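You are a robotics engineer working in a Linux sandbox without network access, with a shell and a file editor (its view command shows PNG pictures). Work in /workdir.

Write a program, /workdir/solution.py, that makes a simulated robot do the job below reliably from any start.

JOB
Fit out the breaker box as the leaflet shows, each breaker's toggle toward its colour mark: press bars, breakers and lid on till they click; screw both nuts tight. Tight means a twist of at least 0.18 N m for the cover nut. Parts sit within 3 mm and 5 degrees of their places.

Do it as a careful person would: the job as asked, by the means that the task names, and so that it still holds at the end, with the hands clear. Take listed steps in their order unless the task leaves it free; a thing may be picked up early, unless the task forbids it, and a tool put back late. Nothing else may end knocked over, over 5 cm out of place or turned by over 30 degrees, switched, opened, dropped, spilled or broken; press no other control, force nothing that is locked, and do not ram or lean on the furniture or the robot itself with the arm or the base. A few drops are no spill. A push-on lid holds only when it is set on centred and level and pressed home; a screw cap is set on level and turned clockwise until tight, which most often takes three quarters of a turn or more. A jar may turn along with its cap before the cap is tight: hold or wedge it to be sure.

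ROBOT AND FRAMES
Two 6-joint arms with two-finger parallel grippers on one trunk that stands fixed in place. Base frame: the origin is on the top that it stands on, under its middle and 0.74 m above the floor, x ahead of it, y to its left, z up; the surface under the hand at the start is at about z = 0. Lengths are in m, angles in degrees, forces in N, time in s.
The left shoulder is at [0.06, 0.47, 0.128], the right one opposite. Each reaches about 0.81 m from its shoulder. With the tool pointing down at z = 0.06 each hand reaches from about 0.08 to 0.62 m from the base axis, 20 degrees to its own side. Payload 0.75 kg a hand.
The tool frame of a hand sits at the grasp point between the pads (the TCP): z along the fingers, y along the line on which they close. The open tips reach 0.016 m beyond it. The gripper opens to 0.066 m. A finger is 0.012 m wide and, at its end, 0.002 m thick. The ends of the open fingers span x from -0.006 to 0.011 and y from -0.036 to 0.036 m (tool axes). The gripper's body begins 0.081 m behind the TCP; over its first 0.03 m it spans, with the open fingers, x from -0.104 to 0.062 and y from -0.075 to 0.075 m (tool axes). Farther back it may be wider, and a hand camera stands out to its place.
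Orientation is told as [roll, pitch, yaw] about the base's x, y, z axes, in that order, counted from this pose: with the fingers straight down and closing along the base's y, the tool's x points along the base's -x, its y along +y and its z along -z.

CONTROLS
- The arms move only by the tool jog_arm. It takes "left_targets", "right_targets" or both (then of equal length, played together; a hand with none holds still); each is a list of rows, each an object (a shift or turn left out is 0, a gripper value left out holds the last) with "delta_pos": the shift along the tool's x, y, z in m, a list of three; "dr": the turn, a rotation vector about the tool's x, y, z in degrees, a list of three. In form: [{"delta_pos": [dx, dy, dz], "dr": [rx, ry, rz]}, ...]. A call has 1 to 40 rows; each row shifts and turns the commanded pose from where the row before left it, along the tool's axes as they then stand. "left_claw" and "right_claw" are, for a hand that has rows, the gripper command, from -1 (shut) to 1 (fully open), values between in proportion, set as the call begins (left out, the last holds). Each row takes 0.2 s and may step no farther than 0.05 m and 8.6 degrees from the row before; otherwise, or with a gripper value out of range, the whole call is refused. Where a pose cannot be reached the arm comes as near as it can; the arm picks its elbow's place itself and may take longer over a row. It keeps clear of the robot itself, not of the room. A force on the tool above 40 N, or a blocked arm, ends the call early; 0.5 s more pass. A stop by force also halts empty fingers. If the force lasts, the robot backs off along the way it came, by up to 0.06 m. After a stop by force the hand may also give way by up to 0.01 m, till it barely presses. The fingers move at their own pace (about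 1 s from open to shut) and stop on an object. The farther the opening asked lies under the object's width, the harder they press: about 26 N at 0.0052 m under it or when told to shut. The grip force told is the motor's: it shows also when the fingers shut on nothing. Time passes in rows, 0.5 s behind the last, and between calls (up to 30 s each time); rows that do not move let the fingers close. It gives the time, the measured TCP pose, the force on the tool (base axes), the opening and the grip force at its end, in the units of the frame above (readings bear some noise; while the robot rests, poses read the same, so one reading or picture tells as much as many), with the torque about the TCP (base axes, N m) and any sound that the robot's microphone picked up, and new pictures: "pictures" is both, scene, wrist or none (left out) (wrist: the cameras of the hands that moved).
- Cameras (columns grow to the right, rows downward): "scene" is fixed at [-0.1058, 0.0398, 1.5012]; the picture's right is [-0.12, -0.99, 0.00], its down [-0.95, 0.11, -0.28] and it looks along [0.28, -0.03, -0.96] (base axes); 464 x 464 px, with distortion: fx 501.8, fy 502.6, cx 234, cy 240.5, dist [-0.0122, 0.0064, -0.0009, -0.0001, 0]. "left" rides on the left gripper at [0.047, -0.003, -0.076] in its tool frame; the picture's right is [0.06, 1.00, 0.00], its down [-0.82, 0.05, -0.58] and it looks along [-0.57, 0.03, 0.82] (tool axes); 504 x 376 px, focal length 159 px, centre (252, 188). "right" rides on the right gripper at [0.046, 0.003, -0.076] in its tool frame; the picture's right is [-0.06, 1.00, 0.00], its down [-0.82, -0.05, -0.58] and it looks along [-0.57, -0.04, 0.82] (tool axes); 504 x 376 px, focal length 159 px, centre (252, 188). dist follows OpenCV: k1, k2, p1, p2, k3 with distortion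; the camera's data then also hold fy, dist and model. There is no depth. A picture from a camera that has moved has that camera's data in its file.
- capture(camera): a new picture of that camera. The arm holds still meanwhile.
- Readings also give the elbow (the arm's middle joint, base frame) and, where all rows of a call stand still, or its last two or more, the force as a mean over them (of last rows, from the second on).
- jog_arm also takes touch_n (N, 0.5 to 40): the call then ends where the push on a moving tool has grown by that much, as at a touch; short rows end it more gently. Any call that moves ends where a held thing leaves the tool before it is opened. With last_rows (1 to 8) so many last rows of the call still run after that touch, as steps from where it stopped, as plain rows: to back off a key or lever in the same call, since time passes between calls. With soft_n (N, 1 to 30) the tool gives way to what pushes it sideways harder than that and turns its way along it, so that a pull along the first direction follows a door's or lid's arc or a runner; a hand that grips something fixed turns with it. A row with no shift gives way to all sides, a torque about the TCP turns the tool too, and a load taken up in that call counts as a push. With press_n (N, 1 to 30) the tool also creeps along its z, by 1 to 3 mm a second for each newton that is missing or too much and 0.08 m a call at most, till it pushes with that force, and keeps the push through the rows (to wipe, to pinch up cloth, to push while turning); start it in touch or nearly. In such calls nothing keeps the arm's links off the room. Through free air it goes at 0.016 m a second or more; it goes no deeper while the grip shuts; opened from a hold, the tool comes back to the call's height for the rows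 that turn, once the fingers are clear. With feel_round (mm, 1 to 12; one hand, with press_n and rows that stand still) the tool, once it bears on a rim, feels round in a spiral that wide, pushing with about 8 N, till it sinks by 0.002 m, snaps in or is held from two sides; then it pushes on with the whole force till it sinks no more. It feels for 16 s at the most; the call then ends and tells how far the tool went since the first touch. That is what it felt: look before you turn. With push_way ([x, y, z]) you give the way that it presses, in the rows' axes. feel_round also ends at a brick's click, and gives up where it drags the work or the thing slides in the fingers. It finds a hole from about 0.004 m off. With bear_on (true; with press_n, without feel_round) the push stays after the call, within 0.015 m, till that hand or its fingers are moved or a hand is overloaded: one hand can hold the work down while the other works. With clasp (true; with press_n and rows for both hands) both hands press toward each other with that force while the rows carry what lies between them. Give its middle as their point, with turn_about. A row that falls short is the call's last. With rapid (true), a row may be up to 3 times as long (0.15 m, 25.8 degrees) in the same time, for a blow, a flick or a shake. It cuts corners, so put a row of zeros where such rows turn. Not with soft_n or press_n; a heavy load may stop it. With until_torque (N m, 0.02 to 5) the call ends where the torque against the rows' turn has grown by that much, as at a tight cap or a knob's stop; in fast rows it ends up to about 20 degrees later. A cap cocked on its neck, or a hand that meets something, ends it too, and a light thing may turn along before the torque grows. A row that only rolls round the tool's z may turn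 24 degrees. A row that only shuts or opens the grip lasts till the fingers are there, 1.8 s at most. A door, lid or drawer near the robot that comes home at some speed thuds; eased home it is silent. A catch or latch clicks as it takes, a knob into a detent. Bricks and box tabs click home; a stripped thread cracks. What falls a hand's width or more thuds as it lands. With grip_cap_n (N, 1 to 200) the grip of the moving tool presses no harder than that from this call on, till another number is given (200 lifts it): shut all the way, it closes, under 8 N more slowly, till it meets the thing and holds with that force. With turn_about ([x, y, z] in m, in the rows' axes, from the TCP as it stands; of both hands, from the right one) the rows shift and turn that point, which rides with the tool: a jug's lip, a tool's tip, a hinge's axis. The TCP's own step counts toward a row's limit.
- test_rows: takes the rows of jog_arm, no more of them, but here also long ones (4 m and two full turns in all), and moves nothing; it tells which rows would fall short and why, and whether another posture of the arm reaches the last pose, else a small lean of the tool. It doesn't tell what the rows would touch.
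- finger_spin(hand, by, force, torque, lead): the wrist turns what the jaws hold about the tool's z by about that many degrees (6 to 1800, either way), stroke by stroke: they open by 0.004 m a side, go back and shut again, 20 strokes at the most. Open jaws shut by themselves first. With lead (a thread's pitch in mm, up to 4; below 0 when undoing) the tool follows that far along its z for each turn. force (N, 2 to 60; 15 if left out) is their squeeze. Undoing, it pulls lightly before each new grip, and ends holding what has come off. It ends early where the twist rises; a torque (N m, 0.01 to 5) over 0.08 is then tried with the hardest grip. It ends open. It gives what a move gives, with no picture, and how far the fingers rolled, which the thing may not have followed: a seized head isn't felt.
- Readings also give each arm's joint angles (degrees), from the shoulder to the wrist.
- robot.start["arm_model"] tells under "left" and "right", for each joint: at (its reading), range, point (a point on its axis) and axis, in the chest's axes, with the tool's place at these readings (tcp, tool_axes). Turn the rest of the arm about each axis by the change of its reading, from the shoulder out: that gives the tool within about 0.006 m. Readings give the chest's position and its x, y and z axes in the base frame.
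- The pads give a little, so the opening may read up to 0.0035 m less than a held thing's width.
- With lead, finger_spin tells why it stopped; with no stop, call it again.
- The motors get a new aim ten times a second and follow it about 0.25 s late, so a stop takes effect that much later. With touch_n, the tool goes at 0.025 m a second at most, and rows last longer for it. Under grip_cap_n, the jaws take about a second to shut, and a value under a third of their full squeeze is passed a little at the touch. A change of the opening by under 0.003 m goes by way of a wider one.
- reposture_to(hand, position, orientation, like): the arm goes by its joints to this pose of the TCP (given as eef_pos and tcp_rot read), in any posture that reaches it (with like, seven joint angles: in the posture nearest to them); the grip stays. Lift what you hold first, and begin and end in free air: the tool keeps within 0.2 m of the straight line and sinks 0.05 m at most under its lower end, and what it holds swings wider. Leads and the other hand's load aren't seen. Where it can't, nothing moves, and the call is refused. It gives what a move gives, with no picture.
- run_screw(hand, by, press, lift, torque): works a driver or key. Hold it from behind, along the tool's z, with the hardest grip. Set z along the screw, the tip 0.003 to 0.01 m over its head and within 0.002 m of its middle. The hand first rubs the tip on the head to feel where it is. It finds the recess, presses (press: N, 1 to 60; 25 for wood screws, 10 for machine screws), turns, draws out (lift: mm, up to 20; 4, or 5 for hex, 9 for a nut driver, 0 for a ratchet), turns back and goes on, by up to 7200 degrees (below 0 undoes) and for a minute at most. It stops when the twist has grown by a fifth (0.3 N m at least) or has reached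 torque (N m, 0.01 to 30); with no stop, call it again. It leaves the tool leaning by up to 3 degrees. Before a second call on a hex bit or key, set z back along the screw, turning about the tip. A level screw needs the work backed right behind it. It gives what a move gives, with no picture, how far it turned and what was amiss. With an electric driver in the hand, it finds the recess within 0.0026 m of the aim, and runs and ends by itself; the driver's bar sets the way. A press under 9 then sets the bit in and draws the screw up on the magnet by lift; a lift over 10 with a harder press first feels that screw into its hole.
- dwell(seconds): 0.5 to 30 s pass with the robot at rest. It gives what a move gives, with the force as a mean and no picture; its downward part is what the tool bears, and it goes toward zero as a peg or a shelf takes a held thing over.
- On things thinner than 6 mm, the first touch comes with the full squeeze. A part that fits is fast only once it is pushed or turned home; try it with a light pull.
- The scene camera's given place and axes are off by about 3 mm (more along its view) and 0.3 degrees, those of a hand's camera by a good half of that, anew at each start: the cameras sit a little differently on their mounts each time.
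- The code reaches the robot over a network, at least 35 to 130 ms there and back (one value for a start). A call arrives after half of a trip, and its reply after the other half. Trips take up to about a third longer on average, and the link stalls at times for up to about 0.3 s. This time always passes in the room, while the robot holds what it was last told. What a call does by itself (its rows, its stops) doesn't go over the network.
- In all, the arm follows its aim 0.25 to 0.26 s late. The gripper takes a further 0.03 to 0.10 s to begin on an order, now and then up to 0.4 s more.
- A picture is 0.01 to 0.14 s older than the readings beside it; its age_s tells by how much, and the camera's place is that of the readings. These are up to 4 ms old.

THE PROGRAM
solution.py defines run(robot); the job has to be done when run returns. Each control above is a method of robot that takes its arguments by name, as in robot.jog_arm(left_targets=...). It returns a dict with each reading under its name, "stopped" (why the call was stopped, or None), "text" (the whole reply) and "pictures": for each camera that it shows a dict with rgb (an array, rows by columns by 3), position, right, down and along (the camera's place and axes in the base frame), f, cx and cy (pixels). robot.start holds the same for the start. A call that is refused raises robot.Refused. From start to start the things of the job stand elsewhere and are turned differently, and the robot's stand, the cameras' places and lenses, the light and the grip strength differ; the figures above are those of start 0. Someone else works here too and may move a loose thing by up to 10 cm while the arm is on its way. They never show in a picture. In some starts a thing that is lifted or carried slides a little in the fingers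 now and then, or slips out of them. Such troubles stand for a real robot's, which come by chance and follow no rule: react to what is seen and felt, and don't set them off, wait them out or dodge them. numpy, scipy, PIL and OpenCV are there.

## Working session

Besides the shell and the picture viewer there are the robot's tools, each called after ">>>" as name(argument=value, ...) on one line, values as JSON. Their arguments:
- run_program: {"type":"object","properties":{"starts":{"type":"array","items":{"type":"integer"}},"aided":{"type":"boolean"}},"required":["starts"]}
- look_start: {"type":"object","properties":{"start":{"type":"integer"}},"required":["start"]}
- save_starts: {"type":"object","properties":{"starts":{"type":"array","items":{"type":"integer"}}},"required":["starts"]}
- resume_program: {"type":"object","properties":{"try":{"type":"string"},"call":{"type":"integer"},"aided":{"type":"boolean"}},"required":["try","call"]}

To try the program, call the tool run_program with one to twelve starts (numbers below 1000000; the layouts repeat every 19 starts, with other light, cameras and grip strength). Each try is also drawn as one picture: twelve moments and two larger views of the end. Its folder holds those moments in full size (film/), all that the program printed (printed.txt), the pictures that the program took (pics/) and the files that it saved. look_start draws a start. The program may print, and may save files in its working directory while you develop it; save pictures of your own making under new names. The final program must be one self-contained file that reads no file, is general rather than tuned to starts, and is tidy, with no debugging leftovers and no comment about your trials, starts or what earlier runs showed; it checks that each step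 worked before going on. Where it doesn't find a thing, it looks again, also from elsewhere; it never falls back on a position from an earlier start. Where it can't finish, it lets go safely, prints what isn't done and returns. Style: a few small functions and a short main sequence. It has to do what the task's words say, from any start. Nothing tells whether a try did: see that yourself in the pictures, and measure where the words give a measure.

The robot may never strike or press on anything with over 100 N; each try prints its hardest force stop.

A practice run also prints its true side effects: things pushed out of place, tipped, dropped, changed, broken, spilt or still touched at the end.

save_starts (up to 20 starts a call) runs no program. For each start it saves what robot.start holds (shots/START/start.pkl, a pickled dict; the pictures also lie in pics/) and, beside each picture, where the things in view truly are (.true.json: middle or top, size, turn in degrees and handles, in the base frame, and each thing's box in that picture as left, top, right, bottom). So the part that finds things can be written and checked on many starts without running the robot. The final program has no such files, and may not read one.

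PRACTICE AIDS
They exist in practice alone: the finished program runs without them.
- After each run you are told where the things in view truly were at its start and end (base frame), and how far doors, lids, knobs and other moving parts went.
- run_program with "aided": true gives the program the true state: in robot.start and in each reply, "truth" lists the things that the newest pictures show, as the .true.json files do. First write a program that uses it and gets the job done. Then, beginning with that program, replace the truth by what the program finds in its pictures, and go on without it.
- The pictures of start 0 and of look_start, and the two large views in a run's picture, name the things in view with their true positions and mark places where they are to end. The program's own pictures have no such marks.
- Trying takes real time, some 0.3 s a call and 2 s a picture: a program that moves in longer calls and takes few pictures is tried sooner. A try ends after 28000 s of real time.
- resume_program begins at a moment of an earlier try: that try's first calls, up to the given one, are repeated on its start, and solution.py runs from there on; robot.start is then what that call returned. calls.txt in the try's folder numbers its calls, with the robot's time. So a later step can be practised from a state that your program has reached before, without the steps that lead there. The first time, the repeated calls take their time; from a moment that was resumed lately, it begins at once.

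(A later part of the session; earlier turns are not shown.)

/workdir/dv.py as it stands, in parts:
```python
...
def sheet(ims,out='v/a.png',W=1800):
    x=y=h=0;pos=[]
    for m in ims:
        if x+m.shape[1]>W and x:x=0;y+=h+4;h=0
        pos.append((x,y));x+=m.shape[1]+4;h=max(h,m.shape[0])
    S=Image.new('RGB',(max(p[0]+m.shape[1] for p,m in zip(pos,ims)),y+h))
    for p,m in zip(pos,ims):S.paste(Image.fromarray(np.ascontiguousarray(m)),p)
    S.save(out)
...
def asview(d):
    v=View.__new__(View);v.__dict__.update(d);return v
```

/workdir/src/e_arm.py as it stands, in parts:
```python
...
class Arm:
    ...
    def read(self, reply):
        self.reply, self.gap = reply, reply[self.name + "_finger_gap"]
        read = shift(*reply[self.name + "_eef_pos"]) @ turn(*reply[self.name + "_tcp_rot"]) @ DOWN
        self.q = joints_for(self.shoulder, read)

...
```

```bash
cd /workdir && cat models_dev.py dv.py dv2.py t8.py solution.py tab.py
```

```text
PB=dict(fl=3.5,rim=11.6,wall=2.5,py=124.4,pr=6.,sh=65.6,sr=3.,m0=-26,m1=-50.2,pitch=18.2,mw=8.,sx=-68.,sy=50.,shx=9.2,shy=31.,sw=2.5,sz=7.6,rw=17.5,rz=9.3,rl=92.,e0=82.,e1=88.,ew=20.,ez=24.,c0=145.,cz=3.,hx=85.,hy=145.)
def mk_box(p):
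    g=type('G',(),p)
    s=[block(g.hx-1,g.hy-1,(0,g.fl),GREY),*fence(0,0,g.hx,g.hy,g.wall,(0,g.rim),WHITE,(130,128,125)),block(g.rw,g.rl,(g.fl,g.rz),STEEL)]
    for i,c in enumerate([(235,230,225)]*2+[BLUE,RED,YELLOW,YELLOW,BLUE,RED,YELLOW]):
        s.append(block((g.m0,g.m1),around((4-i)*g.pitch,g.mw),(g.fl,g.fl+.1),c))
    for k in(-1,1):
        s+=[rod(0,k*g.py,g.pr,(g.fl,g.sh),GREY),rod(0,k*g.py,g.sr,(g.sh,86),GREY),block(g.ew,(k*g.e0,k*g.e1),(g.fl,g.ez),DARK),*fence(g.sx,k*g.sy,g.shx,g.shy,g.sw,(g.fl,g.sz),WHITE,(130,128,125))]
    return Shape(*s)
MATS=Shape(block((-120,240),450,(-9,0),MAT))
PB.update(fl=4,rim=13.5,wall=3,py=125,pr=7,sh=67.6,sr=2.5,m0=-26,m1=-50,pitch=18.2,mw=8,sx=-68,sy=50,shx=9,shy=31,sw=2.8,sz=9,rw=17.7,rz=12,rl=91,e0=82.4,e1=90,ew=20,ez=29.2)
def G_(p): return type('G',(),p)
PK=dict(hx=45.,hy=8.9,gx=18.,gz=5.,sz=44.,nx=22.5,nz=64.,p0=-17.,p1=-1.,py=6.,t0=-15.,t1=-9.,ty=5.,tz=74.,l0=8.,l1=19.,ly=7.,sx=39.,sw=1.7,sy=5.,a=-33.,b=29.,r=4.)
def mk_breaker(p,col=YELLOW,poles=(0,)):
    g=G_(p);w=(len(poles)-1)*9.1
    s=[block(g.hx,g.hy+w,(g.gz,g.sz),WHITE),block((g.gx,g.hx),g.hy+w,(0,g.gz),WHITE),block((-g.gx,-g.hx),g.hy+w,(0,g.gz),WHITE),block(g.nx,g.hy+w,(g.sz,g.nz),col),
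       block((g.p0,g.p1),g.py+w,(g.nz,g.nz+.1),BLACK),block((g.t0,g.t1),g.ty+w,(g.nz,g.tz),BLACK)]
    if not w:s.append(block((g.l0,g.l1),g.ly,(g.nz,g.nz+.1),(230,225,220)))
    for y in poles: s+=[block(around(g.sx,g.sw),around(y,g.sy),(g.sz,g.sz+.1),BLACK)]+[q for x in(g.a,g.b) for q in (rod(x,y,g.r,(g.sz,g.sz+.1),DARK),rod(x,y,g.r-1,(g.sz,g.sz+.2),GREY))]
    return Shape(*s)
PR=dict(hx=6.,hy=28.,z=15.,bx=4.,by=26.,bz=23.,r=2.6,p=10.)
def mk_bar(p,col=GREEN):
    g=G_(p);return Shape(block(g.hx,g.hy,(0,g.z),col),block(g.bx,g.by,(g.z,g.bz),BRASS),*[rod(0,k*g.p,g.r,(g.bz,g.bz+.4),GREY) for k in range(-2,3)])
PC=dict(hx=3.,hy=81.,z0=11.,ox=5.,oy=81.,oz=6.)
def mk_comb(p):
    g=G_(p);return Shape(block(g.hx,g.hy,(g.z0,25),ORANGE),block(g.ox,g.oy,(-2,g.oz),(125,95,65)))
PN=dict(r=12.6,z=20.,a=5.5,b=3.)
def mk_nut(p):
    g=G_(p);return Shape(rod(0,0,g.r,(0,g.z),(55,55,55)),rod(0,0,g.a,(g.z,g.z+.1),(200,150,55)),rod(0,0,g.b,(g.z,g.z+.2),BLACK))
PV=dict(hx=85.,hy=145.,z=62.,cx=26.5,cy=86.,w=2.5,cz=72.,t=3.,hole=125.,hr=3.5,v0=48.,vp=6.,vw=.9,vy=55.)
def mk_cover(p):
    g=G_(p);s=[*fence(0,0,g.cx,g.cy,g.w,(g.z-g.t,g.cz),WHITE)]
    for k in(-1,1):
        s+=[block((k*g.cx,k*g.hx),g.hy,(g.z-g.t,g.z),WHITE),block(g.cx,(k*g.cy,k*g.hy),(g.z-g.t,g.z),WHITE),rod(0,k*g.hole,g.hr,(g.z,g.z+.1),DARK)]
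        s+=[block(around(k*(g.v0+i*g.vp),g.vw),g.vy,(g.z,g.z+.1),DARK) for i in range(4)]
    return Shape(*s,*fence(0,0,g.hx,g.hy,3,(0,g.z-g.t),WHITE))
PL=dict(hx=29.5,hy=89.,w=3.,z=8.,gx=5.,gy=18.,g0=8.,gz=23.)
def mk_lid(p):
    g=G_(p);c=(65,65,65);return Shape(*fence(0,0,g.hx,g.hy,g.w,(0,g.z),c),block(g.gx,g.gy,(g.g0,g.gz),(80,80,82)))
import pickle,json,time,glob
for f in ['a_geom','b_solid','c_vision']: exec(open(f'/workdir/src/{f}.py').read())
exec(open('/workdir/models_dev.py').read())
from PIL import Image
np.set_printoptions(suppress=True,linewidth=200,precision=2)
SH={'left':np.array([.06,.47,.128]),'right':np.array([.06,-.47,.128])}
def reading(r,h): return shift(*r[h+'_eef_pos'])@turn(*r[h+'_tcp_rot'])@DOWN
def darkmask(v):
    m=(cv2.blur(v.rgb.max(2),(3,3))<70).astype(np.uint8);m=cv2.morphologyEx(m,cv2.MORPH_OPEN,np.ones((5,5)))
    n,l=cv2.connectedComponents(m);keep=[k for k in set(l[-1]) if k>0]
    v.hidden=cv2.dilate(np.isin(l,keep).astype(np.float32),np.ones((7,7)));return v
def overlay(v,bodies,others=(),S=3,crop=None,rot=True,dots=True):
    im=cv2.resize(v.rgb,None,fx=S,fy=S,interpolation=cv2.INTER_CUBIC).clip(0,255).astype(np.uint8)
    f=edge_matches(v,list(bodies),list(others),2,1.,2.)
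    if f is not None:
        uv=v.project(f[0])[0]
        for (a,b),c in zip((uv+.5)*S,f[2][:,f[2].shape[1]//2]):
            if dots: im[int(b)-1:int(b)+1,int(a)-1:int(a)+1]=(0,255,0) if c>.4 else (255,0,255)
        if crop=='auto': crop=(*np.maximum(uv.min(0)-12,0).astype(int),*(uv.max(0)+12).astype(int))
    if crop and crop!='auto': im=im[crop[1]*S:crop[3]*S,crop[0]*S:crop[2]*S]
    return im[::-1,::-1] if rot else im
def render(v,bodies):
    uv=np.stack(np.meshgrid(np.arange(v.size[0]),np.arange(v.size[1])),-1).astype(float)
    return cast(v,bodies,uv)[0].clip(0,255).astype(np.uint8)
def sheet(ims,out='v/a.png',W=1800):
    x=y=h=0;pos=[]
    for m in ims:
        if x+m.shape[1]>W and x:x=0;y+=h+4;h=0
        pos.append((x,y));x+=m.shape[1]+4;h=max(h,m.shape[0])
    S=Image.new('RGB',(max(p[0]+m.shape[1] for p,m in zip(pos,ims)),y+h))
    for p,m in zip(pos,ims):S.paste(Image.fromarray(np.ascontiguousarray(m)),p)
    S.save(out)
def relocate(v,T_fit,T_true): v.pose=T_true@inv(T_fit)@v.pose
def calib(mk,P,items,free,iters=4,reach=(4,3,2,2,2,2),sd=3.,pose_prior=spread(20,10),verbose=True):
    """items: list of [view, pose, others]; mk(P)->Shape"""
    P=dict(P)
    for it in range(iters):
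        S=mk(P);E=S.edges;dE=[(mk({**P,k:P[k]+.01}).edges-E)/.01 for k in free];n=len(free)
        H=np.eye(n)/sd**2;g=np.zeros(n);parts=[];sc=[]
        for item in items:
            v,T,oth=item[:3];f=edge_matches(v,[(S,T)],list(oth),reach[it],1.,2.)
            if f is None: parts.append(None);continue
            pts,nr,cur=f;loc=place(inv(T),pts);d=E[:,1]-E[:,0]
            t=np.clip(((loc[:,None]-E[None,:,0])*d).sum(2)/(d*d).sum(1),0,1)
            k=np.linalg.norm(E[None,:,0]+t[...,None]*d-loc[:,None],axis=2).argmin(1);t=t[np.arange(len(k)),k][:,None]
            J=pixel_rates(v,pts,nr,T[:3,3]);A=np.array([(((D[k,0]*(1-t)+D[k,1]*t)@T[:3,:3].T)*J[:,:3]).sum(1) for D in dE]).T
            pk,h=peaks_near(cur,np.zeros(len(k)),reach[it]*1.2);w=h**2*np.exp(-.5*(pk/reach[it]/1.2)**2)/10
            pp=item[3] if len(item)>3 else pose_prior
            Hp=np.linalg.inv((J.T*w)@J+np.linalg.inv(pp));C=(J.T*w)@A;b=J.T@(w*pk)
            H+=(A.T*w)@A-C.T@Hp@C;g+=A.T@(w*pk)-C.T@Hp@b;parts.append((Hp,C,b));sc.append(cur[:,cur.shape[1]//2].mean())
        x=np.linalg.solve(H,g)
        for k,dx in zip(free,x):P[k]+=dx
        for item,p in zip(items,parts):
            if p:item[1]=nudged(item[1],p[0]@(p[2]-p[1]@x))
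    if verbose:print('score',np.array(sc));print(', '.join('%s=%.2f(%.2f)'%(k,P[k],s) for k,s in zip(free,np.sqrt(np.diag(np.linalg.inv(H))))))
    return P
def asview(d):
    v=View.__new__(View);v.__dict__.update(d);return v
exec(open('/workdir/dv.py').read().replace("'c_vision']","'c_vision','e_arm']").replace("exec(open('/workdir/models_dev.py').read())","exec(open('/workdir/models_dev.py').read())"))
def locate(arm,view,bodies,others=()):
    G=shift(*arm.tool()[:3,3]);rates=arm.sight_rates(G);prior=rates@arm.doubt@rates.T
    wide=np.sqrt(np.trace(prior[3:,3:]))>np.radians(1.2)
    f=Fit(view,[(s,inv(G)@T) for s,T in bodies],G,prior,others,passes=((28,3.),(12,2.),(5,1.),(2,1.)) if wide else ((5,1.),(2,1.)))
    s=step_between(G,f.pose)
    if f.score>.3: arm.learn(rates,s,f.cov);arm.aim(view)
    return f,s
exec(open('dv.py').read())
L=pickle.load(open('runs/007_start0/log.pkl','rb'));B=shift(.265,-.025,.009);I=np.eye(4);bg=[(MATS,B),(mk_box(PB),B)]
def run(tags,mk,P,T,free,prior=spread(2,1),pp=spread(.6,.25),show=(0,),S=3,wide=False):
    items=[];print(tags)
    for e in L:
        if e['tag'] in tags:
            v=asview(e['v']);f=Fit(v,[(mk(P),I)],T,prior,bg,passes=((12,2.),(5,1.),(2,1.)) if wide else((4,1.),(2,1.)));items.append([v,f.pose if wide else T,bg,pp])
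    P=calib(mk,P,items,free,iters=6,reach=(6,4,3,2,2,2))
    print(' mean',np.mean([step_between(T,i[1]) for i in items],0)*np.r_[[1e3]*3,[57.3]*3],'sd',np.std([step_between(T,i[1]) for i in items],0)*np.r_[[1e3]*3,[57.3]*3])
    return P,[overlay(items[k][0],[(mk(P),items[k][1])],bg,crop='auto',S=S) for k in show]
ims=[]
P,m=run(['breaker'],mk_breaker,PK,shift(.25,-.24,.009),[k for k in PK if k not in('hx',)],show=(3,),S=4);ims+=m
P2,m=run(['main'],lambda p:mk_breaker(p,WHITE,(-9.1,9.1)),P,shift(.459,-.467,.043)@turn(z=79)@turn(y=-8)@shift(z=-.037),[k for k in PK if k not in('hx','l0','l1','ly')],prior=spread(4,4),wide=True,show=(0,));ims+=m
_,m=run(['bar'],mk_bar,PR,shift(.416,-.047,.009)@turn(z=-27),[k for k in PR if k!='hy'],show=(4,),S=4);ims+=m
_,m=run(['bar','comb'],mk_comb,PC,shift(.46,-.025,.011),[k for k in PC if k!='hy'],show=(4,));ims+=m
_,m=run(['nut'],mk_nut,PN,shift(.169,-.26,.009),list(PN),show=(1,),S=4);ims+=m
_,m=run(['cover'],mk_cover,PV,shift(.341,.36,.009)@turn(z=80),[k for k in PV if k!='hy'],show=(2,),S=2,prior=spread(2,1));ims+=m
_,m=run(['lid'],mk_lid,PL,shift(.347,.232,.009)@turn(z=79),[k for k in PL if k!='hy'],show=(3,));ims+=m
sheet(ims)
exec(open('/workdir/dv2.py').read())
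def run(robot):
    arms={h:Arm(robot,h) for h in SH};log=[]
    truth={t['name']:t for t in robot.start['truth']};B=shift(*truth['breaker box back']['centre'][:2],.009);box=mk_box(PB)
    def view(h,c,az,tilt,dist,tag,side=0,**k):
        a=arms[h];T=shift(*c)@turn(z=az)@turn(x=side)@turn(y=-tilt)@DOWN@shift(-.025,0,-dist)
        if a.stretch(T)>.598 or abs(a.joints(T)[5])>2.9: print('skip',tag,az,tilt);return
        r=a.travel(T,.16);e0=step_between(T,a.tool());n=r['clock'];a.settle(T);e=step_between(T,a.tool());n=a.reply['clock']-n
        v=a.look();txt=''
        if tag=='box':
            f,s=locate(a,v,[(box,B),(MATS,B)]);txt='score %.2f innov %s %s mount %s'%(f.score,s[:3]*1e3,np.degrees(s[3:]),a.errors[MOUNT][:3]*1e3)
        print(h[0],tag,'e0',(e0[:3]*1e3).round(1),'e',(e[:3]*1e3).round(1),'%.1f'%n,txt,r['stopped'] or '')
        log.append(dict(h=h,tag=tag,v=v,r=a.reply,tool=a.tool(),errors=a.errors))
    c=B[:3,3]+[0,0,.01];h='right'
    for az,tilt,side in [(0,0,10),(90,20,0),(-80,-25,0),(0,25,20),(0,-20,10),(45,10,0),(0,0,30)]: view(h,c,az,tilt,.11,'box',side)
    for az,tilt in [(0,0),(0,25),(90,20),(-60,30)]: view(h,(.169,-.26,.02),az,tilt,.05 if az==0 else .09,'nut')
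    for az,tilt,side in [(0,10,0),(0,30,0),(80,0,0),(80,30,0),(-90,25,0),(20,0,25)]: view(h,(.459,-.467,.07),az,tilt,.06,'main',side)
    for az,tilt,side in [(0,20,10),(30,25,0),(60,25,0),(90,25,0),(0,45,0)]: view(h,(.435,-.05,.025),az,tilt,.05,'bar',side)
    for az,tilt in [(0,0),(0,25),(90,0),(90,25),(-90,25),(150,20),(-90,-25)]: view(h,(.25,-.24,.07),az,tilt,.06,'breaker')
    view(h,c,0,0,.11,'box',10);print(np.degrees(arms[h].errors[:14]))
    arms[h].travel(shift(.25,-.45,.2)@DOWN,.2);h='left'
    for az,tilt,side in [(0,0,-10),(-90,20,0),(80,-25,0),(0,25,-20),(0,-20,-10)]: view(h,c,az,tilt,.11,'box',side)
    for az,tilt,side in [(0,0,0),(0,25,0),(-90,0,0),(-90,30,0),(90,20,0),(0,0,25),(80,40,0)]: view(h,(.341,.36,.07),az,tilt,.07,'cover',side)
    for az,tilt,side in [(0,0,0),(0,25,0),(-90,0,0),(-90,25,0),(80,0,0),(0,0,25)]: view(h,(.384,.186,.02),az,tilt,.085,'lid',side)
    for az,tilt,side in [(0,25,-15),(-45,25,0),(-90,25,-15),(-10,45,-15)]: view(h,(.44,.03,.025),az,tilt,.05,'comb',side)
    view(h,c,0,0,.11,'box',-10);print(np.degrees(arms[h].errors[:14]))
    pickle.dump([{**e,'v':e['v'].__dict__} for e in log],open('log.pkl','wb'))
import json,pickle,collections
T=collections.defaultdict(list)
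for i in range(19):
    seen={}
    for c in ['scene','left','right']:
        for t in json.load(open(f'shots/{i}/pics/000_{c}.true.json'))['things']:
            seen[(t['name'],tuple(t['centre']))]=t
    for k,t in sorted(seen.items()): T[t['name']].append((i,t['centre'],t['yaw'],t['tilt'],t['foot_top_z'],t['size'],[x for x in t if x not in('name','centre','size','yaw','tilt','foot_top_z','box')]))
    s=pickle.load(open(f'shots/{i}/start.pkl','rb'))
    p=s['pictures']
    print(i,s['left_eef_pos'],s['left_tcp_rot'],s['right_eef_pos'],s['right_tcp_rot'],p['scene']['position'],p['scene']['f'],p['left']['f'],p['right']['f'],p['left']['rgb'].shape,p['scene']['rgb'].shape,'dist' in p['left'], s['arm_model']['left']['point'][0],s['arm_model']['right']['point'][0],s['chest position'])
for n,l in T.items():
    print(n,l[0][5])
    for r in l: print('  ',r[:5],r[6] or '')
```

View /workdir/start0/pics/000_scene.png

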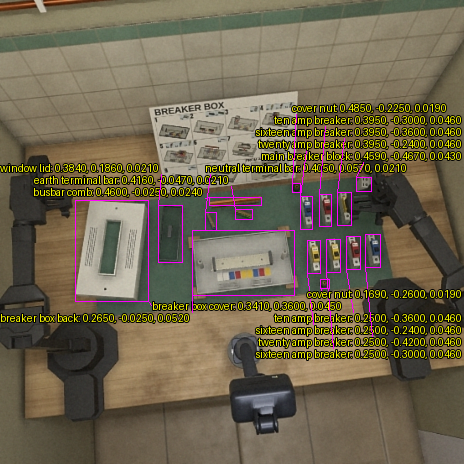

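```bash
cd /workdir && python3 tab.py | cut -c1-200; ls runs v start0/pics
```

```text
0 [0.3965, 0.4694, 0.2431] [0.1, 0.7, 0.0] [0.2984, -0.3581, 0.2482] [-0.3, 0.3, 0.1] [-0.1058  0.0398  1.5012] 501.8 159.0 159.0 (376, 504, 3) (464, 464, 3) False [0.06, 0.47, -0.048] [0.06, -0.47, -
1 [0.3957, 0.4704, 0.2043] [-0.1, 0.5, 0.0] [0.2722, -0.2264, 0.31] [-0.3, 0.4, 0.1] [ 0.0614 -0.4004  1.1638] 459.5 159.0 159.0 (376, 504, 3) (464, 464, 3) False [0.06, 0.47, -0.048] [0.06, -0.47, -0
2 [0.341, 0.0975, 0.2208] [0.7, 0.5, 0.0] [0.3659, -0.2028, 0.2223] [-0.3, 0.4, 0.2] [-0.2104  0.033   1.4271] 536.5 159.0 159.0 (376, 504, 3) (464, 464, 3) False [0.06, 0.47, -0.048] [0.06, -0.47, -0
3 [0.3465, 0.0742, 0.2202] [0.7, 0.5, 0.0] [0.3202, -0.1509, 0.2225] [-0.5, 0.4, 0.1] [0.1115 0.0497 1.1722] 377.0 159.0 159.0 (376, 504, 3) (464, 464, 3) False [0.06, 0.47, -0.048] [0.06, -0.47, -0.0
4 [0.3119, 0.1689, 0.2648] [0.6, 0.4, 0.0] [0.3285, -0.1322, 0.2215] [-0.6, 0.5, 0.1] [ 0.0062 -0.1667  1.1767] 461.4 159.0 159.0 (376, 504, 3) (464, 464, 3) False [0.06, 0.47, -0.048] [0.06, -0.47, -
5 [0.3425, 0.0903, 0.2207] [0.6, 0.4, -0.1] [0.2858, -0.2099, 0.3139] [-0.5, 0.3, 0.0] [-0.0902  0.0018  0.655 ] 198.1 159.0 159.0 (376, 504, 3) (464, 464, 3) False [0.06, 0.47, -0.048] [0.06, -0.47, 
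6 [0.3243, 0.1441, 0.2556] [0.6, 0.4, 0.0] [0.3965, -0.4705, 0.2515] [0.1, 0.6, 0.1] [0.0343 0.264  1.2439] 359.0 159.0 159.0 (376, 504, 3) (464, 464, 3) False [0.06, 0.47, -0.048] [0.06, -0.47, -0.04
7 [0.3442, 0.085, 0.2209] [0.7, 0.4, -0.1] [0.3521, -0.2255, 0.2227] [-0.3, 0.4, 0.1] [-0.0897  0.0085  0.6561] 220.3 159.0 159.0 (376, 504, 3) (464, 464, 3) False [0.06, 0.47, -0.048] [0.06, -0.47, -
8 [0.3127, 0.166, 0.247] [0.4, 0.5, -0.1] [0.3264, -0.1371, 0.2212] [-0.6, 0.4, 0.1] [-0.124   0.2095  1.4545] 479.8 159.0 159.0 (376, 504, 3) (464, 464, 3) False [0.06, 0.47, -0.048] [0.06, -0.47, -0
9 [0.2905, -0.0023, 0.2195] [0.8, 0.4, -0.1] [0.2837, -0.3077, 0.3514] [-0.3, 0.3, 0.1] [-0.2299 -0.1161  1.4159] 615.4 159.0 159.0 (376, 504, 3) (464, 464, 3) False [0.06, 0.47, -0.048] [0.06, -0.47,
10 [0.3418, 0.0941, 0.2559] [0.6, 0.4, -0.2] [0.3458, -0.2352, 0.2612] [-0.4, 0.5, 0.1] [0.0215 0.1137 1.1745] 356.8 159.0 159.0 (376, 504, 3) (464, 464, 3) False [0.06, 0.47, -0.048] [0.06, -0.47, -0
11 [0.3432, 0.0875, 0.2211] [0.6, 0.4, -0.1] [0.3307, -0.2562, 0.2846] [-0.4, 0.4, 0.1] [-0.2895 -0.4924  0.8   ] 564.8 159.0 159.0 (376, 504, 3) (464, 464, 3) False [0.06, 0.47, -0.048] [0.06, -0.47,
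12 [0.2899, 0.0072, 0.2202] [0.7, 0.4, -0.1] [0.3003, -0.2908, 0.2771] [-0.2, 0.6, 0.0] [-0.0847  0.0164  0.6643] 223.7 159.0 159.0 (376, 504, 3) (464, 464, 3) False [0.06, 0.47, -0.048] [0.06, -0.47,
13 [0.3375, 0.108, 0.2215] [0.6, 0.4, 0.0] [0.3468, -0.2339, 0.2225] [-0.3, 0.5, 0.1] [-0.1356 -0.4006  1.0277] 487.9 159.0 159.0 (376, 504, 3) (464, 464, 3) False [0.06, 0.47, -0.048] [0.06, -0.47, -
14 [0.3489, 0.0608, 0.2203] [0.7, 0.5, -0.1] [0.2785, -0.2198, 0.3083] [-0.5, 0.2, 0.0] [-0.052  -0.3858  1.5082] 626.7 159.0 159.0 (376, 504, 3) (464, 464, 3) False [0.06, 0.47, -0.048] [0.06, -0.47,
15 [0.3447, 0.0835, 0.2208] [0.6, 0.3, 0.1] [0.298, -0.1909, 0.2825] [-0.4, 0.4, 0.0] [-0.1171  0.283   1.5178] 488.3 159.0 159.0 (376, 504, 3) (464, 464, 3) False [0.06, 0.47, -0.048] [0.06, -0.47, -
16 [0.3963, 0.4694, 0.2521] [0.1, 0.5, -0.1] [0.4117, -0.3909, 0.2567] [-0.2, 0.5, 0.0] [-0.22   -0.6163  1.2659] 626.7 159.0 159.0 (376, 504, 3) (464, 464, 3) False [0.06, 0.47, -0.048] [0.06, -0.47,
17 [0.3698, 0.1955, 0.2213] [0.5, 0.6, -0.1] [0.2743, -0.0942, 0.2735] [-0.6, 0.3, 0.0] [0.0769 0.3447 1.1764] 366.8 159.0 159.0 (376, 504, 3) (464, 464, 3) False [0.06, 0.47, -0.048] [0.06, -0.47, -0
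18 [0.336, 0.1128, 0.2219] [0.5, 0.4, 0.0] [0.3614, -0.2107, 0.2222] [-0.5, 0.4, 0.1] [-0.1632  0.5567  0.9   ] 365.0 159.0 159.0 (376, 504, 3) (464, 464, 3) False [0.06, 0.47, -0.048] [0.06, -0.47, -
breaker box back [0.29, 0.17, 0.086]
   (0, [0.265, -0.025, 0.052], -90.0, 0, [0.009, 0.095]) 
   (1, [0.315, -0.075, 0.052], -90.0, 0, [0.009, 0.095]) 
   (2, [0.315, 0.025, 0.052], -90.0, 0, [0.009, 0.095]) 
   (3, [0.315, 0.025, 0.052], -90.0, 0, [0.009, 0.095]) 
   (4, [0.265, 0.075, 0.052], -90.0, 0, [0.009, 0.095]) 
   (6, [0.265, 0.075, 0.052], -90.0, 0, [0.009, 0.095]) 
   (7, [0.315, 0.025, 0.052], -90.0, 0, [0.009, 0.095]) 
   (8, [0.265, 0.075, 0.052], -90.0, 0, [0.009, 0.095]) 
   (9, [0.265, -0.025, 0.052], -90.0, 0, [0.009, 0.095]) 
   (11, [0.315, 0.025, 0.052], -90.0, 0, [0.009, 0.095]) 
   (12, [0.315, 0.025, 0.052], -90.0, 0, [0.009, 0.095]) 
   (14, [0.315, -0.025, 0.052], -90.0, 0, [0.009, 0.095]) 
   (15, [0.315, 0.075, 0.052], -90.0, 0, [0.009, 0.095]) 
   (17, [0.315, 0.075, 0.052], -90.0, 0, [0.009, 0.095]) 
   (18, [0.315, 0.025, 0.052], -90.0, 0, [0.009, 0.095]) 
breaker box cover [0.29, 0.17, 0.072]
   (0, [0.341, 0.36, 0.045], -10.0, 0, [0.009, 0.082]) 
   (1, [0.302, 0.326, 0.045], 27.0, 0, [0.009, 0.082]) 
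   (2, [0.362, 0.44, 0.045], 177.0, 0, [0.009, 0.082]) 
   (3, [0.369, 0.443, 0.045], -139.0, 0, [0.009, 0.082]) 
   (4, [0.356, 0.519, 0.045], 5.0, 0, [0.009, 0.082]) 
   (5, [0.428, 0.459, 0.044], -4.0, 3, [0.0, 0.088]) 
   (6, [0.349, 0.523, 0.045], 73.0, 0, [0.009, 0.082]) 
   (7, [0.315, 0.447, 0.045], 84.0, 0, [0.009, 0.082]) 
   (8, [0.336, 0.469, 0.049], 167.0, 4, [0.005, 0.094]) 
   (9, [0.341, 0.365, 0.045], -15.0, 0, [0.009, 0.082]) 
   (10, [0.396, 0.45, 0.043], 175.0, 3, [0.0, 0.087]) 
   (11, [0.377, 0.436, 0.045], 35.0, 0, [0.009, 0.082]) 
   (12, [0.359, 0.468, 0.045], 74.0, 0, [0.009, 0.082]) 
   (13, [0.386, 0.491, 0.045], 150.0, 0, [0.009, 0.082]) 
   (14, [0.385, 0.413, 0.045], -140.0, 0, [0.009, 0.082]) 
   (15, [0.399, 0.507, 0.045], -172.0, 0, [0.009, 0.082]) 
   (16, [0.398, 0.321, 0.045], -154.0, 0, [0.009, 0.082]) 
   (17, [0.424, 0.504, 0.045], 94.0, 0, [0.009, 0.082]) 
   (18, [0.45, 0.403, 0.044], -1.0, 3, [0.0, 0.089]) 
busbar comb [0.162, 0.006, 0.025]
   (0, [0.46, -0.025, 0.024], -90.0, 0, [0.011, 0.036]) 
   (1, [0.51, -0.075, 0.024], -90.0, 0, [0.011, 0.036]) 
   (2, [0.51, 0.025, 0.024], -90.0, 0, [0.011, 0.036]) 
   (3, [0.51, 0.025, 0.024], -90.0, 0, [0.011, 0.036]) 
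   (4, [0.46, 0.075, 0.024], -90.0, 0, [0.011, 0.036]) 
   (5, [0.46, 0.075, 0.024], -90.0, 0, [0.011, 0.036]) 
   (6, [0.46, 0.075, 0.024], -90.0, 0, [0.011, 0.036]) 
   (7, [0.51, 0.025, 0.024], -90.0, 0, [0.011, 0.036]) 
   (8, [0.46, 0.075, 0.024], -90.0, 0, [0.011, 0.036]) 
   (9, [0.46, -0.025, 0.024], -90.0, 0, [0.011, 0.036]) 
   (10, [0.46, 0.025, 0.024], -90.0, 0, [0.011, 0.036]) 
   (11, [0.51, 0.025, 0.024], -90.0, 0, [0.011, 0.036]) 
   (12, [0.51, 0.025, 0.024], -90.0, 0, [0.011, 0.036]) 
   (13, [0.46, 0.075, 0.024], -90.0, 0, [0.011, 0.036]) 
   (14, [0.51, -0.025, 0.024], -90.0, 0, [0.011, 0.036]) 
   (15, [0.51, 0.075, 0.024], -90.0, 0, [0.011, 0.036]) 
   (16, [0.51, -0.075, 0.024], -90.0, 0, [0.011, 0.036]) 
   (17, [0.51, 0.075, 0.024], -90.0, 0, [0.011, 0.036]) 
   (18, [0.51, 0.025, 0.024], -90.0, 0, [0.011, 0.036]) 
cover nut [0.026, 0.026, 0.02]
   (0, [0.169, -0.26, 0.019], 153.0, 0, [0.009, 0.029]) 
   (0, [0.485, -0.225, 0.019], -66.0, 0, [0.009, 0.029]) 
   (1, [0.47, -0.25, 0.019], 132.0, 0, [0.009, 0.029]) 
   (1, [0.494, 0.131, 0.019], 61.0, 0, [0.009, 0.029]) 
   (2, [0.48, -0.149, 0.019], 41.0, 0, [0.009, 0.029]) 
   (2, [0.507, 0.203, 0.019], -90.0, 0, [0.009, 0.029]) 
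   (3, [0.521, 0.229, 0.019], 174.0, 0, [0.009, 0.029]) 
   (3, [0.535, -0.351, 0.019], 43.0, 0, [0.009, 0.029]) 
   (4, [0.382, 0.18, 0.019], -152.0, 0, [0.009, 0.029]) 
   (4, [0.468, 0.192, 0.019], -125.0, 0, [0.009, 0.029]) 
   (5, [0.474, -0.157, 0.019], 18.0, 0, [0.009, 0.029]) 
   (5, [0.494, 0.004, 0.019], -24.0, 0, [0.009, 0.029]) 
   (6, [0.396, 0.213, 0.019], 110.0, 0, [0.009, 0.029]) 
   (6, [0.481, -0.225, 0.019], 54.0, 0, [0.009, 0.029]) 
   (7, [0.533, 0.139, 0.019], -14.0, 0, [0.009, 0.029]) 
   (7, [0.593, -0.255, 0.01], -35.0, 0, [0.0, 0.02]) 
   (8, [0.39, 0.207, 0.019], 179.0, 0, [0.009, 0.029]) 
   (8, [0.478, -0.266, 0.019], 79.0, 0, [0.009, 0.029]) 
   (9, [0.207, 0.148, 0.019], -11.0, 0, [0.009, 0.029]) 
   (9, [0.388, -0.086, 0.019], -164.0, 0, [0.009, 0.029]) 
   (10, [0.203, 0.242, 0.019], -22.0, 0, [0.009, 0.029]) 
   (10, [0.42, -0.125, 0.019], 149.0, 0, [0.009, 0.029]) 
   (11, [0.438, -0.357, 0.019], 3.0, 0, [0.009, 0.029]) 
   (11, [0.455, 0.041, 0.019], 23.0, 0, [0.009, 0.029]) 
   (12, [0.525, -0.09, 0.019], 102.0, 0, [0.009, 0.029]) 
   (12, [0.54, -0.177, 0.019], -54.0, 0, [0.009, 0.029]) 
   (13, [0.243, 0.299, 0.019], 157.0, 0, [0.009, 0.029]) 
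   (13, [0.384, -0.317, 0.019], -106.0, 0, [0.009, 0.029]) 
   (14, [0.429, 0.099, 0.019], 175.0, 0, [0.009, 0.029]) 
   (14, [0.544, 0.1, 0.019], 104.0, 0, [0.009, 0.029]) 
   (15, [0.272, -0.1, 0.019], 159.0, 0, [0.009, 0.029]) 
   (15, [0.499, 0.319, 0.019], -176.0, 0, [0.009, 0.029]) 
   (16, [0.443, 0.028, 0.019], -103.0, 0, [0.009, 0.029]) 
   (16, [0.457, 0.076, 0.019], 51.0, 0, [0.009, 0.029]) 
   (17, [0.217, -0.235, 0.019], 124.0, 0, [0.009, 0.029]) 
   (17, [0.246, 0.273, 0.019], -24.0, 0, [0.009, 0.029]) 
   (18, [0.524, 0.201, 0.019], 123.0, 0, [0.009, 0.029]) 
   (18, [0.529, -0.189, 0.019], -170.0, 0, [0.009, 0.029]) 
earth terminal bar [0.056, 0.012, 0.024]
   (0, [0.416, -0.047, 0.021], -117.0, 0, [0.009, 0.033]) 
   (1, [0.453, -0.103, 0.021], -134.0, 0, [0.009, 0.033]) 
   (2, [0.482, -0.043, 0.021], 92.0, 0, [0.009, 0.033]) 
   (3, [0.546, -0.241, 0.021], -22.0, 0, [0.009, 0.033]) 
   (4, [0.523, -0.198, 0.017], -31.0, 12, [0.0, 0.035]) 
   (5, [0.427, -0.101, 0.021], -174.0, 0, [0.009, 0.033]) 
   (6, [0.396, 0.016, 0.021], -70.0, 0, [0.009, 0.033]) 
   (7, [0.439, -0.038, 0.021], -95.0, 0, [0.009, 0.033]) 
   (8, [0.457, 0.331, 0.021], -129.0, 0, [0.009, 0.033]) 
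   (9, [0.417, -0.001, 0.021], -151.0, 0, [0.009, 0.033]) 
   (10, [0.485, -0.153, 0.021], 61.0, 0, [0.009, 0.033]) 
   (11, [0.476, 0.146, 0.021], -145.0, 0, [0.009, 0.033]) 
   (12, [0.529, -0.237, 0.021], -110.0, 0, [0.009, 0.033]) 
   (13, [0.424, 0.15, 0.021], -116.0, 0, [0.009, 0.033]) 
   (14, [0.43, -0.173, 0.021], 78.0, 0, [0.009, 0.033]) 
   (15, [0.452, 0.159, 0.021], 58.0, 0, [0.009, 0.033]) 
   (16, [0.451, -0.148, 0.021], 171.0, 0, [0.009, 0.033]) 
   (17, [0.589, -0.194, 0.006], -124.0, 90, [0.0, 0.012]) 
   (18, [0.532, -0.257, 0.021], 40.0, 0, [0.009, 0.033]) 
main breaker block [0.036, 0.09, 0.074]
   (0, [0.459, -0.467, 0.043], -11.0, 8, [0.0, 0.086]) 
   (1, [0.335, -0.622, 0.037], 48.0, 0, [0.0, 0.074]) 
   (2, [0.504, -0.408, 0.046], -43.0, 0, [0.009, 0.083]) 
   (3, [0.202, -0.282, 0.046], 0.0, 0, [0.009, 0.083]) 
   (4, [0.347, -0.415, 0.042], -15.0, 6, [0.0, 0.084]) 
   (5, [0.264, -0.47, 0.037], -92.0, 0, [0.0, 0.074]) 
   (6, [0.217, -0.459, 0.037], 51.0, 0, [0.0, 0.074]) 
   (7, [0.277, -0.444, 0.043], -179.0, 8, [0.0, 0.086]) 
   (8, [0.154, -0.174, 0.046], -178.0, 0, [0.009, 0.083]) 
   (9, [0.155, -0.322, 0.046], 27.0, 0, [0.009, 0.083]) 
   (10, [0.449, -0.392, 0.046], 82.0, 0, [0.009, 0.083]) 
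   (12, [0.532, -0.344, 0.046], -7.0, 0, [0.009, 0.083]) 
   (13, [0.485, -0.374, 0.043], 151.0, 8, [0.0, 0.086]) 
   (14, [0.499, -0.53, 0.037], 87.0, 0, [0.0, 0.074]) 
   (15, [0.412, -0.446, 0.037], 116.0, 0, [0.0, 0.074]) 
   (16, [0.525, -0.359, 0.046], -4.0, 0, [0.009, 0.083]) 
   (17, [0.283, -0.428, 0.018], -79.0, 90, [0.0, 0.036]) 
   (18, [0.406, -0.439, 0.043], 180.0, 8, [0.0, 0.086]) 
neutral terminal bar [0.056, 0.012, 0.024]
   (0, [0.405, 0.057, 0.021], 18.0, 0, [0.009, 0.033]) 
   (1, [0.482, -0.029, 0.021], -78.0, 0, [0.009, 0.033]) 
   (2, [0.532, 0.156, 0.021], -18.0, 0, [0.009, 0.033]) 
   (3, [0.474, 0.15, 0.021], 83.0, 0, [0.009, 0.033]) 
   (4, [0.439, 0.289, 0.021], -61.0, 0, [0.009, 0.033]) 
   (5, [0.406, -0.051, 0.021], 107.0, 0, [0.009, 0.033]) 
   (6, [0.457, 0.255, 0.021], 152.0, 0, [0.009, 0.033]) 
   (7, [0.481, 0.061, 0.021], -84.0, 0, [0.009, 0.033]) 
   (8, [0.476, 0.256, 0.021], -25.0, 0, [0.009, 0.033]) 
   (9, [0.349, -0.21, 0.021], -178.0, 0, [0.009, 0.033]) 
   (10, [0.405, 0.07, 0.021], -90.0, 0, [0.009, 0.033]) 
   (11, [0.457, 0.085, 0.021], -172.0, 0, [0.009, 0.033]) 
   (12, [0.455, -0.134, 0.021], 120.0, 0, [0.009, 0.033]) 
   (13, [0.393, -0.064, 0.021], -62.0, 0, [0.009, 0.033]) 
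   (14, [0.464, 0.029, 0.021], -124.0, 0, [0.009, 0.033]) 
   (15, [0.543, -0.218, 0.021], -93.0, 0, [0.009, 0.033]) 
   (16, [0.538, -0.223, 0.021], -85.0, 0, [0.009, 0.033]) 
   (17, [0.516, 0.243, 0.021], 30.0, 0, [0.009, 0.033]) 
   (18, [0.464, 0.042, 0.021], -117.0, 0, [0.009, 0.033]) 
sixteen amp breaker [0.018, 0.09, 0.074]
   (0, [0.25, -0.3, 0.046], -90.0, 0, [0.009, 0.083]) 
   (0, [0.25, -0.24, 0.046], -90.0, 0, [0.009, 0.083]) 
   (0, [0.395, -0.36, 0.046], -90.0, 0, [0.009, 0.083]) 
   (1, [0.3, -0.35, 0.046], -90.0, 0, [0.009, 0.083]) 
   (1, [0.3, -0.29, 0.046], -90.0, 0, [0.009, 0.083]) 
   (1, [0.445, -0.41, 0.046], -90.0, 0, [0.009, 0.083]) 
   (2, [0.3, -0.25, 0.046], -90.0, 0, [0.009, 0.083]) 
   (2, [0.3, -0.19, 0.046], -90.0, 0, [0.009, 0.083]) 
   (2, [0.445, -0.31, 0.046], -90.0, 0, [0.009, 0.083]) 
   (3, [0.3, -0.25, 0.046], -90.0, 0, [0.009, 0.083]) 
   (3, [0.3, -0.19, 0.046], -90.0, 0, [0.009, 0.083]) 
   (3, [0.445, -0.31, 0.046], -90.0, 0, [0.009, 0.083]) 
   (4, [0.25, -0.2, 0.046], -90.0, 0, [0.009, 0.083]) 
   (4, [0.25, -0.14, 0.046], -90.0, 0, [0.009, 0.083]) 
   (4, [0.395, -0.26, 0.046], -90.0, 0, [0.009, 0.083]) 
   (5, [0.25, -0.2, 0.046], -90.0, 0, [0.009, 0.083]) 
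   (5, [0.25, -0.14, 0.046], -90.0, 0, [0.009, 0.083]) 
   (5, [0.395, -0.26, 0.046], -90.0, 0, [0.009, 0.083]) 
   (6, [0.25, -0.2, 0.046], -90.0, 0, [0.009, 0.083]) 
   (6, [0.25, -0.14, 0.046], -90.0, 0, [0.009, 0.083]) 
   (6, [0.395, -0.26, 0.046], -90.0, 0, [0.009, 0.083]) 
   (7, [0.3, -0.25, 0.046], -90.0, 0, [0.009, 0.083]) 
   (7, [0.3, -0.19, 0.046], -90.0, 0, [0.009, 0.083]) 
   (7, [0.445, -0.31, 0.046], -90.0, 0, [0.009, 0.083]) 
   (8, [0.25, -0.2, 0.046], -90.0, 0, [0.009, 0.083]) 
   (8, [0.25, -0.14, 0.046], -90.0, 0, [0.009, 0.083]) 
   (8, [0.395, -0.26, 0.046], -90.0, 0, [0.009, 0.083]) 
   (9, [0.25, -0.3, 0.046], -90.0, 0, [0.009, 0.083]) 
   (9, [0.25, -0.24, 0.046], -90.0, 0, [0.009, 0.083]) 
   (9, [0.395, -0.36, 0.046], -90.0, 0, [0.009, 0.083]) 
   (10, [0.25, -0.25, 0.046], -90.0, 0, [0.009, 0.083]) 
   (10, [0.25, -0.19, 0.046], -90.0, 0, [0.009, 0.083]) 
   (10, [0.395, -0.31, 0.046], -90.0, 0, [0.009, 0.083]) 
   (11, [0.3, -0.25, 0.046], -90.0, 0, [0.009, 0.083]) 
   (11, [0.3, -0.19, 0.046], -90.0, 0, [0.009, 0.083]) 
   (11, [0.445, -0.31, 0.046], -90.0, 0, [0.009, 0.083]) 
   (12, [0.3, -0.25, 0.046], -90.0, 0, [0.009, 0.083]) 
   (12, [0.3, -0.19, 0.046], -90.0, 0, [0.009, 0.083]) 
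   (12, [0.445, -0.31, 0.046], -90.0, 0, [0.009, 0.083]) 
   (13, [0.25, -0.2, 0.046], -90.0, 0, [0.009, 0.083]) 
   (13, [0.25, -0.14, 0.046], -90.0, 0, [0.009, 0.083]) 
   (13, [0.395, -0.26, 0.046], -90.0, 0, [0.009, 0.083]) 
   (14, [0.3, -0.3, 0.046], -90.0, 0, [0.009, 0.083]) 
   (14, [0.3, -0.24, 0.046], -90.0, 0, [0.009, 0.083]) 
   (14, [0.445, -0.36, 0.046], -90.0, 0, [0.009, 0.083]) 
   (15, [0.3, -0.2, 0.046], -90.0, 0, [0.009, 0.083]) 
   (15, [0.3, -0.14, 0.046], -90.0, 0, [0.009, 0.083]) 
   (15, [0.445, -0.26, 0.046], -90.0, 0, [0.009, 0.083]) 
   (16, [0.3, -0.35, 0.046], -90.0, 0, [0.009, 0.083]) 
   (16, [0.3, -0.29, 0.046], -90.0, 0, [0.009, 0.083]) 
   (16, [0.445, -0.41, 0.046], -90.0, 0, [0.009, 0.083]) 
   (17, [0.3, -0.2, 0.046], -90.0, 0, [0.009, 0.083]) 
   (17, [0.3, -0.14, 0.046], -90.0, 0, [0.009, 0.083]) 
   (17, [0.445, -0.26, 0.046], -90.0, 0, [0.009, 0.083]) 
   (18, [0.3, -0.25, 0.046], -90.0, 0, [0.009, 0.083]) 
   (18, [0.3, -0.19, 0.046], -90.0, 0, [0.009, 0.083]) 
   (18, [0.445, -0.31, 0.046], -90.0, 0, [0.009, 0.083]) 
ten amp breaker [0.018, 0.09, 0.074]
   (0, [0.25, -0.36, 0.046], -90.0, 0, [0.009, 0.083]) 
   (0, [0.395, -0.3, 0.046], -90.0, 0, [0.009, 0.083]) 
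   (1, [0.3, -0.41, 0.046], -90.0, 0, [0.009, 0.083]) 
   (1, [0.445, -0.35, 0.046], -90.0, 0, [0.009, 0.083]) 
   (2, [0.3, -0.31, 0.046], -90.0, 0, [0.009, 0.083]) 
   (2, [0.445, -0.25, 0.046], -90.0, 0, [0.009, 0.083]) 
   (3, [0.3, -0.31, 0.046], -90.0, 0, [0.009, 0.083]) 
   (3, [0.445, -0.25, 0.046], -90.0, 0, [0.009, 0.083]) 
   (4, [0.25, -0.26, 0.046], -90.0, 0, [0.009, 0.083]) 
   (4, [0.395, -0.2, 0.046], -90.0, 0, [0.009, 0.083]) 
   (5, [0.25, -0.26, 0.046], -90.0, 0, [0.009, 0.083]) 
   (5, [0.395, -0.2, 0.046], -90.0, 0, [0.009, 0.083]) 
   (6, [0.25, -0.26, 0.046], -90.0, 0, [0.009, 0.083]) 
   (6, [0.395, -0.2, 0.046], -90.0, 0, [0.009, 0.083]) 
   (7, [0.3, -0.31, 0.046], -90.0, 0, [0.009, 0.083]) 
   (7, [0.445, -0.25, 0.046], -90.0, 0, [0.009, 0.083]) 
   (8, [0.25, -0.26, 0.046], -90.0, 0, [0.009, 0.083]) 
   (8, [0.395, -0.2, 0.046], -90.0, 0, [0.009, 0.083]) 
   (9, [0.25, -0.36, 0.046], -90.0, 0, [0.009, 0.083]) 
   (9, [0.395, -0.3, 0.046], -90.0, 0, [0.009, 0.083]) 
   (10, [0.25, -0.31, 0.046], -90.0, 0, [0.009, 0.083]) 
   (10, [0.395, -0.25, 0.046], -90.0, 0, [0.009, 0.083]) 
   (11, [0.3, -0.31, 0.046], -90.0, 0, [0.009, 0.083]) 
   (11, [0.445, -0.25, 0.046], -90.0, 0, [0.009, 0.083]) 
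   (12, [0.3, -0.31, 0.046], -90.0, 0, [0.009, 0.083]) 
   (12, [0.445, -0.25, 0.046], -90.0, 0, [0.009, 0.083]) 
   (13, [0.25, -0.26, 0.046], -90.0, 0, [0.009, 0.083]) 
   (13, [0.395, -0.2, 0.046], -90.0, 0, [0.009, 0.083]) 
   (14, [0.3, -0.36, 0.046], -90.0, 0, [0.009, 0.083]) 
   (14, [0.445, -0.3, 0.046], -90.0, 0, [0.009, 0.083]) 
   (15, [0.3, -0.26, 0.046], -90.0, 0, [0.009, 0.083]) 
   (15, [0.445, -0.2, 0.046], -90.0, 0, [0.009, 0.083]) 
   (16, [0.3, -0.41, 0.046], -90.0, 0, [0.009, 0.083]) 
   (16, [0.445, -0.35, 0.046], -90.0, 0, [0.009, 0.083]) 
   (17, [0.3, -0.26, 0.046], -90.0, 0, [0.009, 0.083]) 
   (17, [0.445, -0.2, 0.046], -90.0, 0, [0.009, 0.083]) 
   (18, [0.3, -0.31, 0.046], -90.0, 0, [0.009, 0.083]) 
   (18, [0.445, -0.25, 0.046], -90.0, 0, [0.009, 0.083]) 
twenty amp breaker [0.018, 0.09, 0.074]
   (0, [0.25, -0.42, 0.046], -90.0, 0, [0.009, 0.083]) 
   (0, [0.395, -0.24, 0.046], -90.0, 0, [0.009, 0.083]) 
   (1, [0.3, -0.47, 0.046], -90.0, 0, [0.009, 0.083]) 
   (1, [0.445, -0.29, 0.046], -90.0, 0, [0.009, 0.083]) 
   (2, [0.3, -0.37, 0.046], -90.0, 0, [0.009, 0.083]) 
   (2, [0.445, -0.19, 0.046], -90.0, 0, [0.009, 0.083]) 
   (3, [0.3, -0.37, 0.046], -90.0, 0, [0.009, 0.083]) 
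   (3, [0.445, -0.19, 0.046], -90.0, 0, [0.009, 0.083]) 
   (4, [0.25, -0.32, 0.046], -90.0, 0, [0.009, 0.083]) 
   (4, [0.395, -0.14, 0.046], -90.0, 0, [0.009, 0.083]) 
   (5, [0.25, -0.32, 0.046], -90.0, 0, [0.009, 0.083]) 
   (5, [0.395, -0.14, 0.046], -90.0, 0, [0.009, 0.083]) 
   (6, [0.25, -0.32, 0.046], -90.0, 0, [0.009, 0.083]) 
   (6, [0.395, -0.14, 0.046], -90.0, 0, [0.009, 0.083]) 
   (7, [0.3, -0.37, 0.046], -90.0, 0, [0.009, 0.083]) 
   (7, [0.445, -0.19, 0.046], -90.0, 0, [0.009, 0.083]) 
   (8, [0.25, -0.32, 0.046], -90.0, 0, [0.009, 0.083]) 
   (8, [0.395, -0.14, 0.046], -90.0, 0, [0.009, 0.083]) 
   (9, [0.25, -0.42, 0.046], -90.0, 0, [0.009, 0.083]) 
   (9, [0.395, -0.24, 0.046], -90.0, 0, [0.009, 0.083]) 
   (10, [0.25, -0.37, 0.046], -90.0, 0, [0.009, 0.083]) 
   (10, [0.395, -0.19, 0.046], -90.0, 0, [0.009, 0.083]) 
   (11, [0.3, -0.37, 0.046], -90.0, 0, [0.009, 0.083]) 
   (11, [0.445, -0.19, 0.046], -90.0, 0, [0.009, 0.083]) 
   (12, [0.3, -0.37, 0.046], -90.0, 0, [0.009, 0.083]) 
   (12, [0.445, -0.19, 0.046], -90.0, 0, [0.009, 0.083]) 
   (13, [0.25, -0.32, 0.046], -90.0, 0, [0.009, 0.083]) 
   (13, [0.395, -0.14, 0.046], -90.0, 0, [0.009, 0.083]) 
   (14, [0.3, -0.42, 0.046], -90.0, 0, [0.009, 0.083]) 
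   (14, [0.445, -0.24, 0.046], -90.0, 0, [0.009, 0.083]) 
   (15, [0.3, -0.32, 0.046], -90.0, 0, [0.009, 0.083]) 
   (15, [0.445, -0.14, 0.046], -90.0, 0, [0.009, 0.083]) 
   (16, [0.3, -0.47, 0.046], -90.0, 0, [0.009, 0.083]) 
   (16, [0.445, -0.29, 0.046], -90.0, 0, [0.009, 0.083]) 
   (17, [0.3, -0.32, 0.046], -90.0, 0, [0.009, 0.083]) 
   (17, [0.445, -0.14, 0.046], -90.0, 0, [0.009, 0.083]) 
   (18, [0.3, -0.37, 0.046], -90.0, 0, [0.009, 0.083]) 
   (18, [0.445, -0.19, 0.046], -90.0, 0, [0.009, 0.083]) 
window lid [0.178, 0.059, 0.023]
   (0, [0.384, 0.186, 0.021], -9.0, 0, [0.009, 0.032]) 
   (1, [0.375, 0.137, 0.021], 0.0, 0, [0.009, 0.032]) 
   (2, [0.375, 0.237, 0.021], 0.0, 0, [0.009, 0.032]) 
   (3, [0.375, 0.237, 0.021], 0.0, 0, [0.009, 0.032]) 
   (4, [0.287, 0.303, 0.021], -180.0, 0, [0.009, 0.032]) 
   (5, [0.325, 0.287, 0.021], 0.0, 0, [0.009, 0.032]) 
   (6, [0.325, 0.287, 0.021], 0.0, 0, [0.009, 0.032]) 
   (7, [0.472, 0.273, 0.021], -94.0, 0, [0.009, 0.032]) 
   (8, [0.316, 0.307, 0.021], -154.0, 0, [0.009, 0.032]) 
   (9, [0.325, 0.187, 0.021], 0.0, 0, [0.009, 0.032]) 
   (10, [0.325, 0.237, 0.021], 0.0, 0, [0.009, 0.032]) 
   (11, [0.375, 0.237, 0.021], 0.0, 0, [0.009, 0.032]) 
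   (12, [0.281, 0.263, 0.021], -180.0, 0, [0.009, 0.032]) 
   (13, [0.398, 0.278, 0.021], -5.0, 0, [0.009, 0.032]) 
   (14, [0.375, 0.187, 0.021], 0.0, 0, [0.009, 0.032]) 
   (15, [0.375, 0.287, 0.021], 0.0, 0, [0.009, 0.032]) 
   (16, [0.375, 0.137, 0.021], 0.0, 0, [0.009, 0.032]) 
   (17, [0.375, 0.287, 0.021], 0.0, 0, [0.009, 0.032]) 
   (18, [0.375, 0.237, 0.021], 0.0, 0, [0.009, 0.032]) 
breaker box work board [0.9, 0.36, 0.02]
   (5, [0.325, 0.075, 0.01], -90.0, 0, [0.0, 0.02]) 
   (10, [0.325, 0.025, 0.01], -90.0, 0, [0.0, 0.02]) 
   (11, [0.375, 0.025, 0.01], -90.0, 0, [0.0, 0.02]) 
   (13, [0.325, 0.075, 0.01], -90.0, 0, [0.0, 0.02]) 
   (16, [0.375, -0.075, 0.01], -90.0, 0, [0.0, 0.02]) 
runs:
002_start17
003_start11
004_start0
005_start0
006_start0
007_start0

start0/pics:
000_left.json
000_left.png
000_right.json
000_right.png
000_scene.json
000_scene.png

v:
a.png
b.png
```

```bash
cd /workdir && cat > t9.py <<'EOF'
exec(open('dv.py').read())
L=pickle.load(open('runs/007_start0/log.pkl','rb'))
ims=[asview(L[k]['v']).rgb.clip(0,255).astype(np.uint8)[::-1,::-1] for k in (35,36,37,38,40,41,42,43,44,45,46,47)]
sheet(ims,W=1600)
EOF
python3 t9.py
```

```text
(no output)
```

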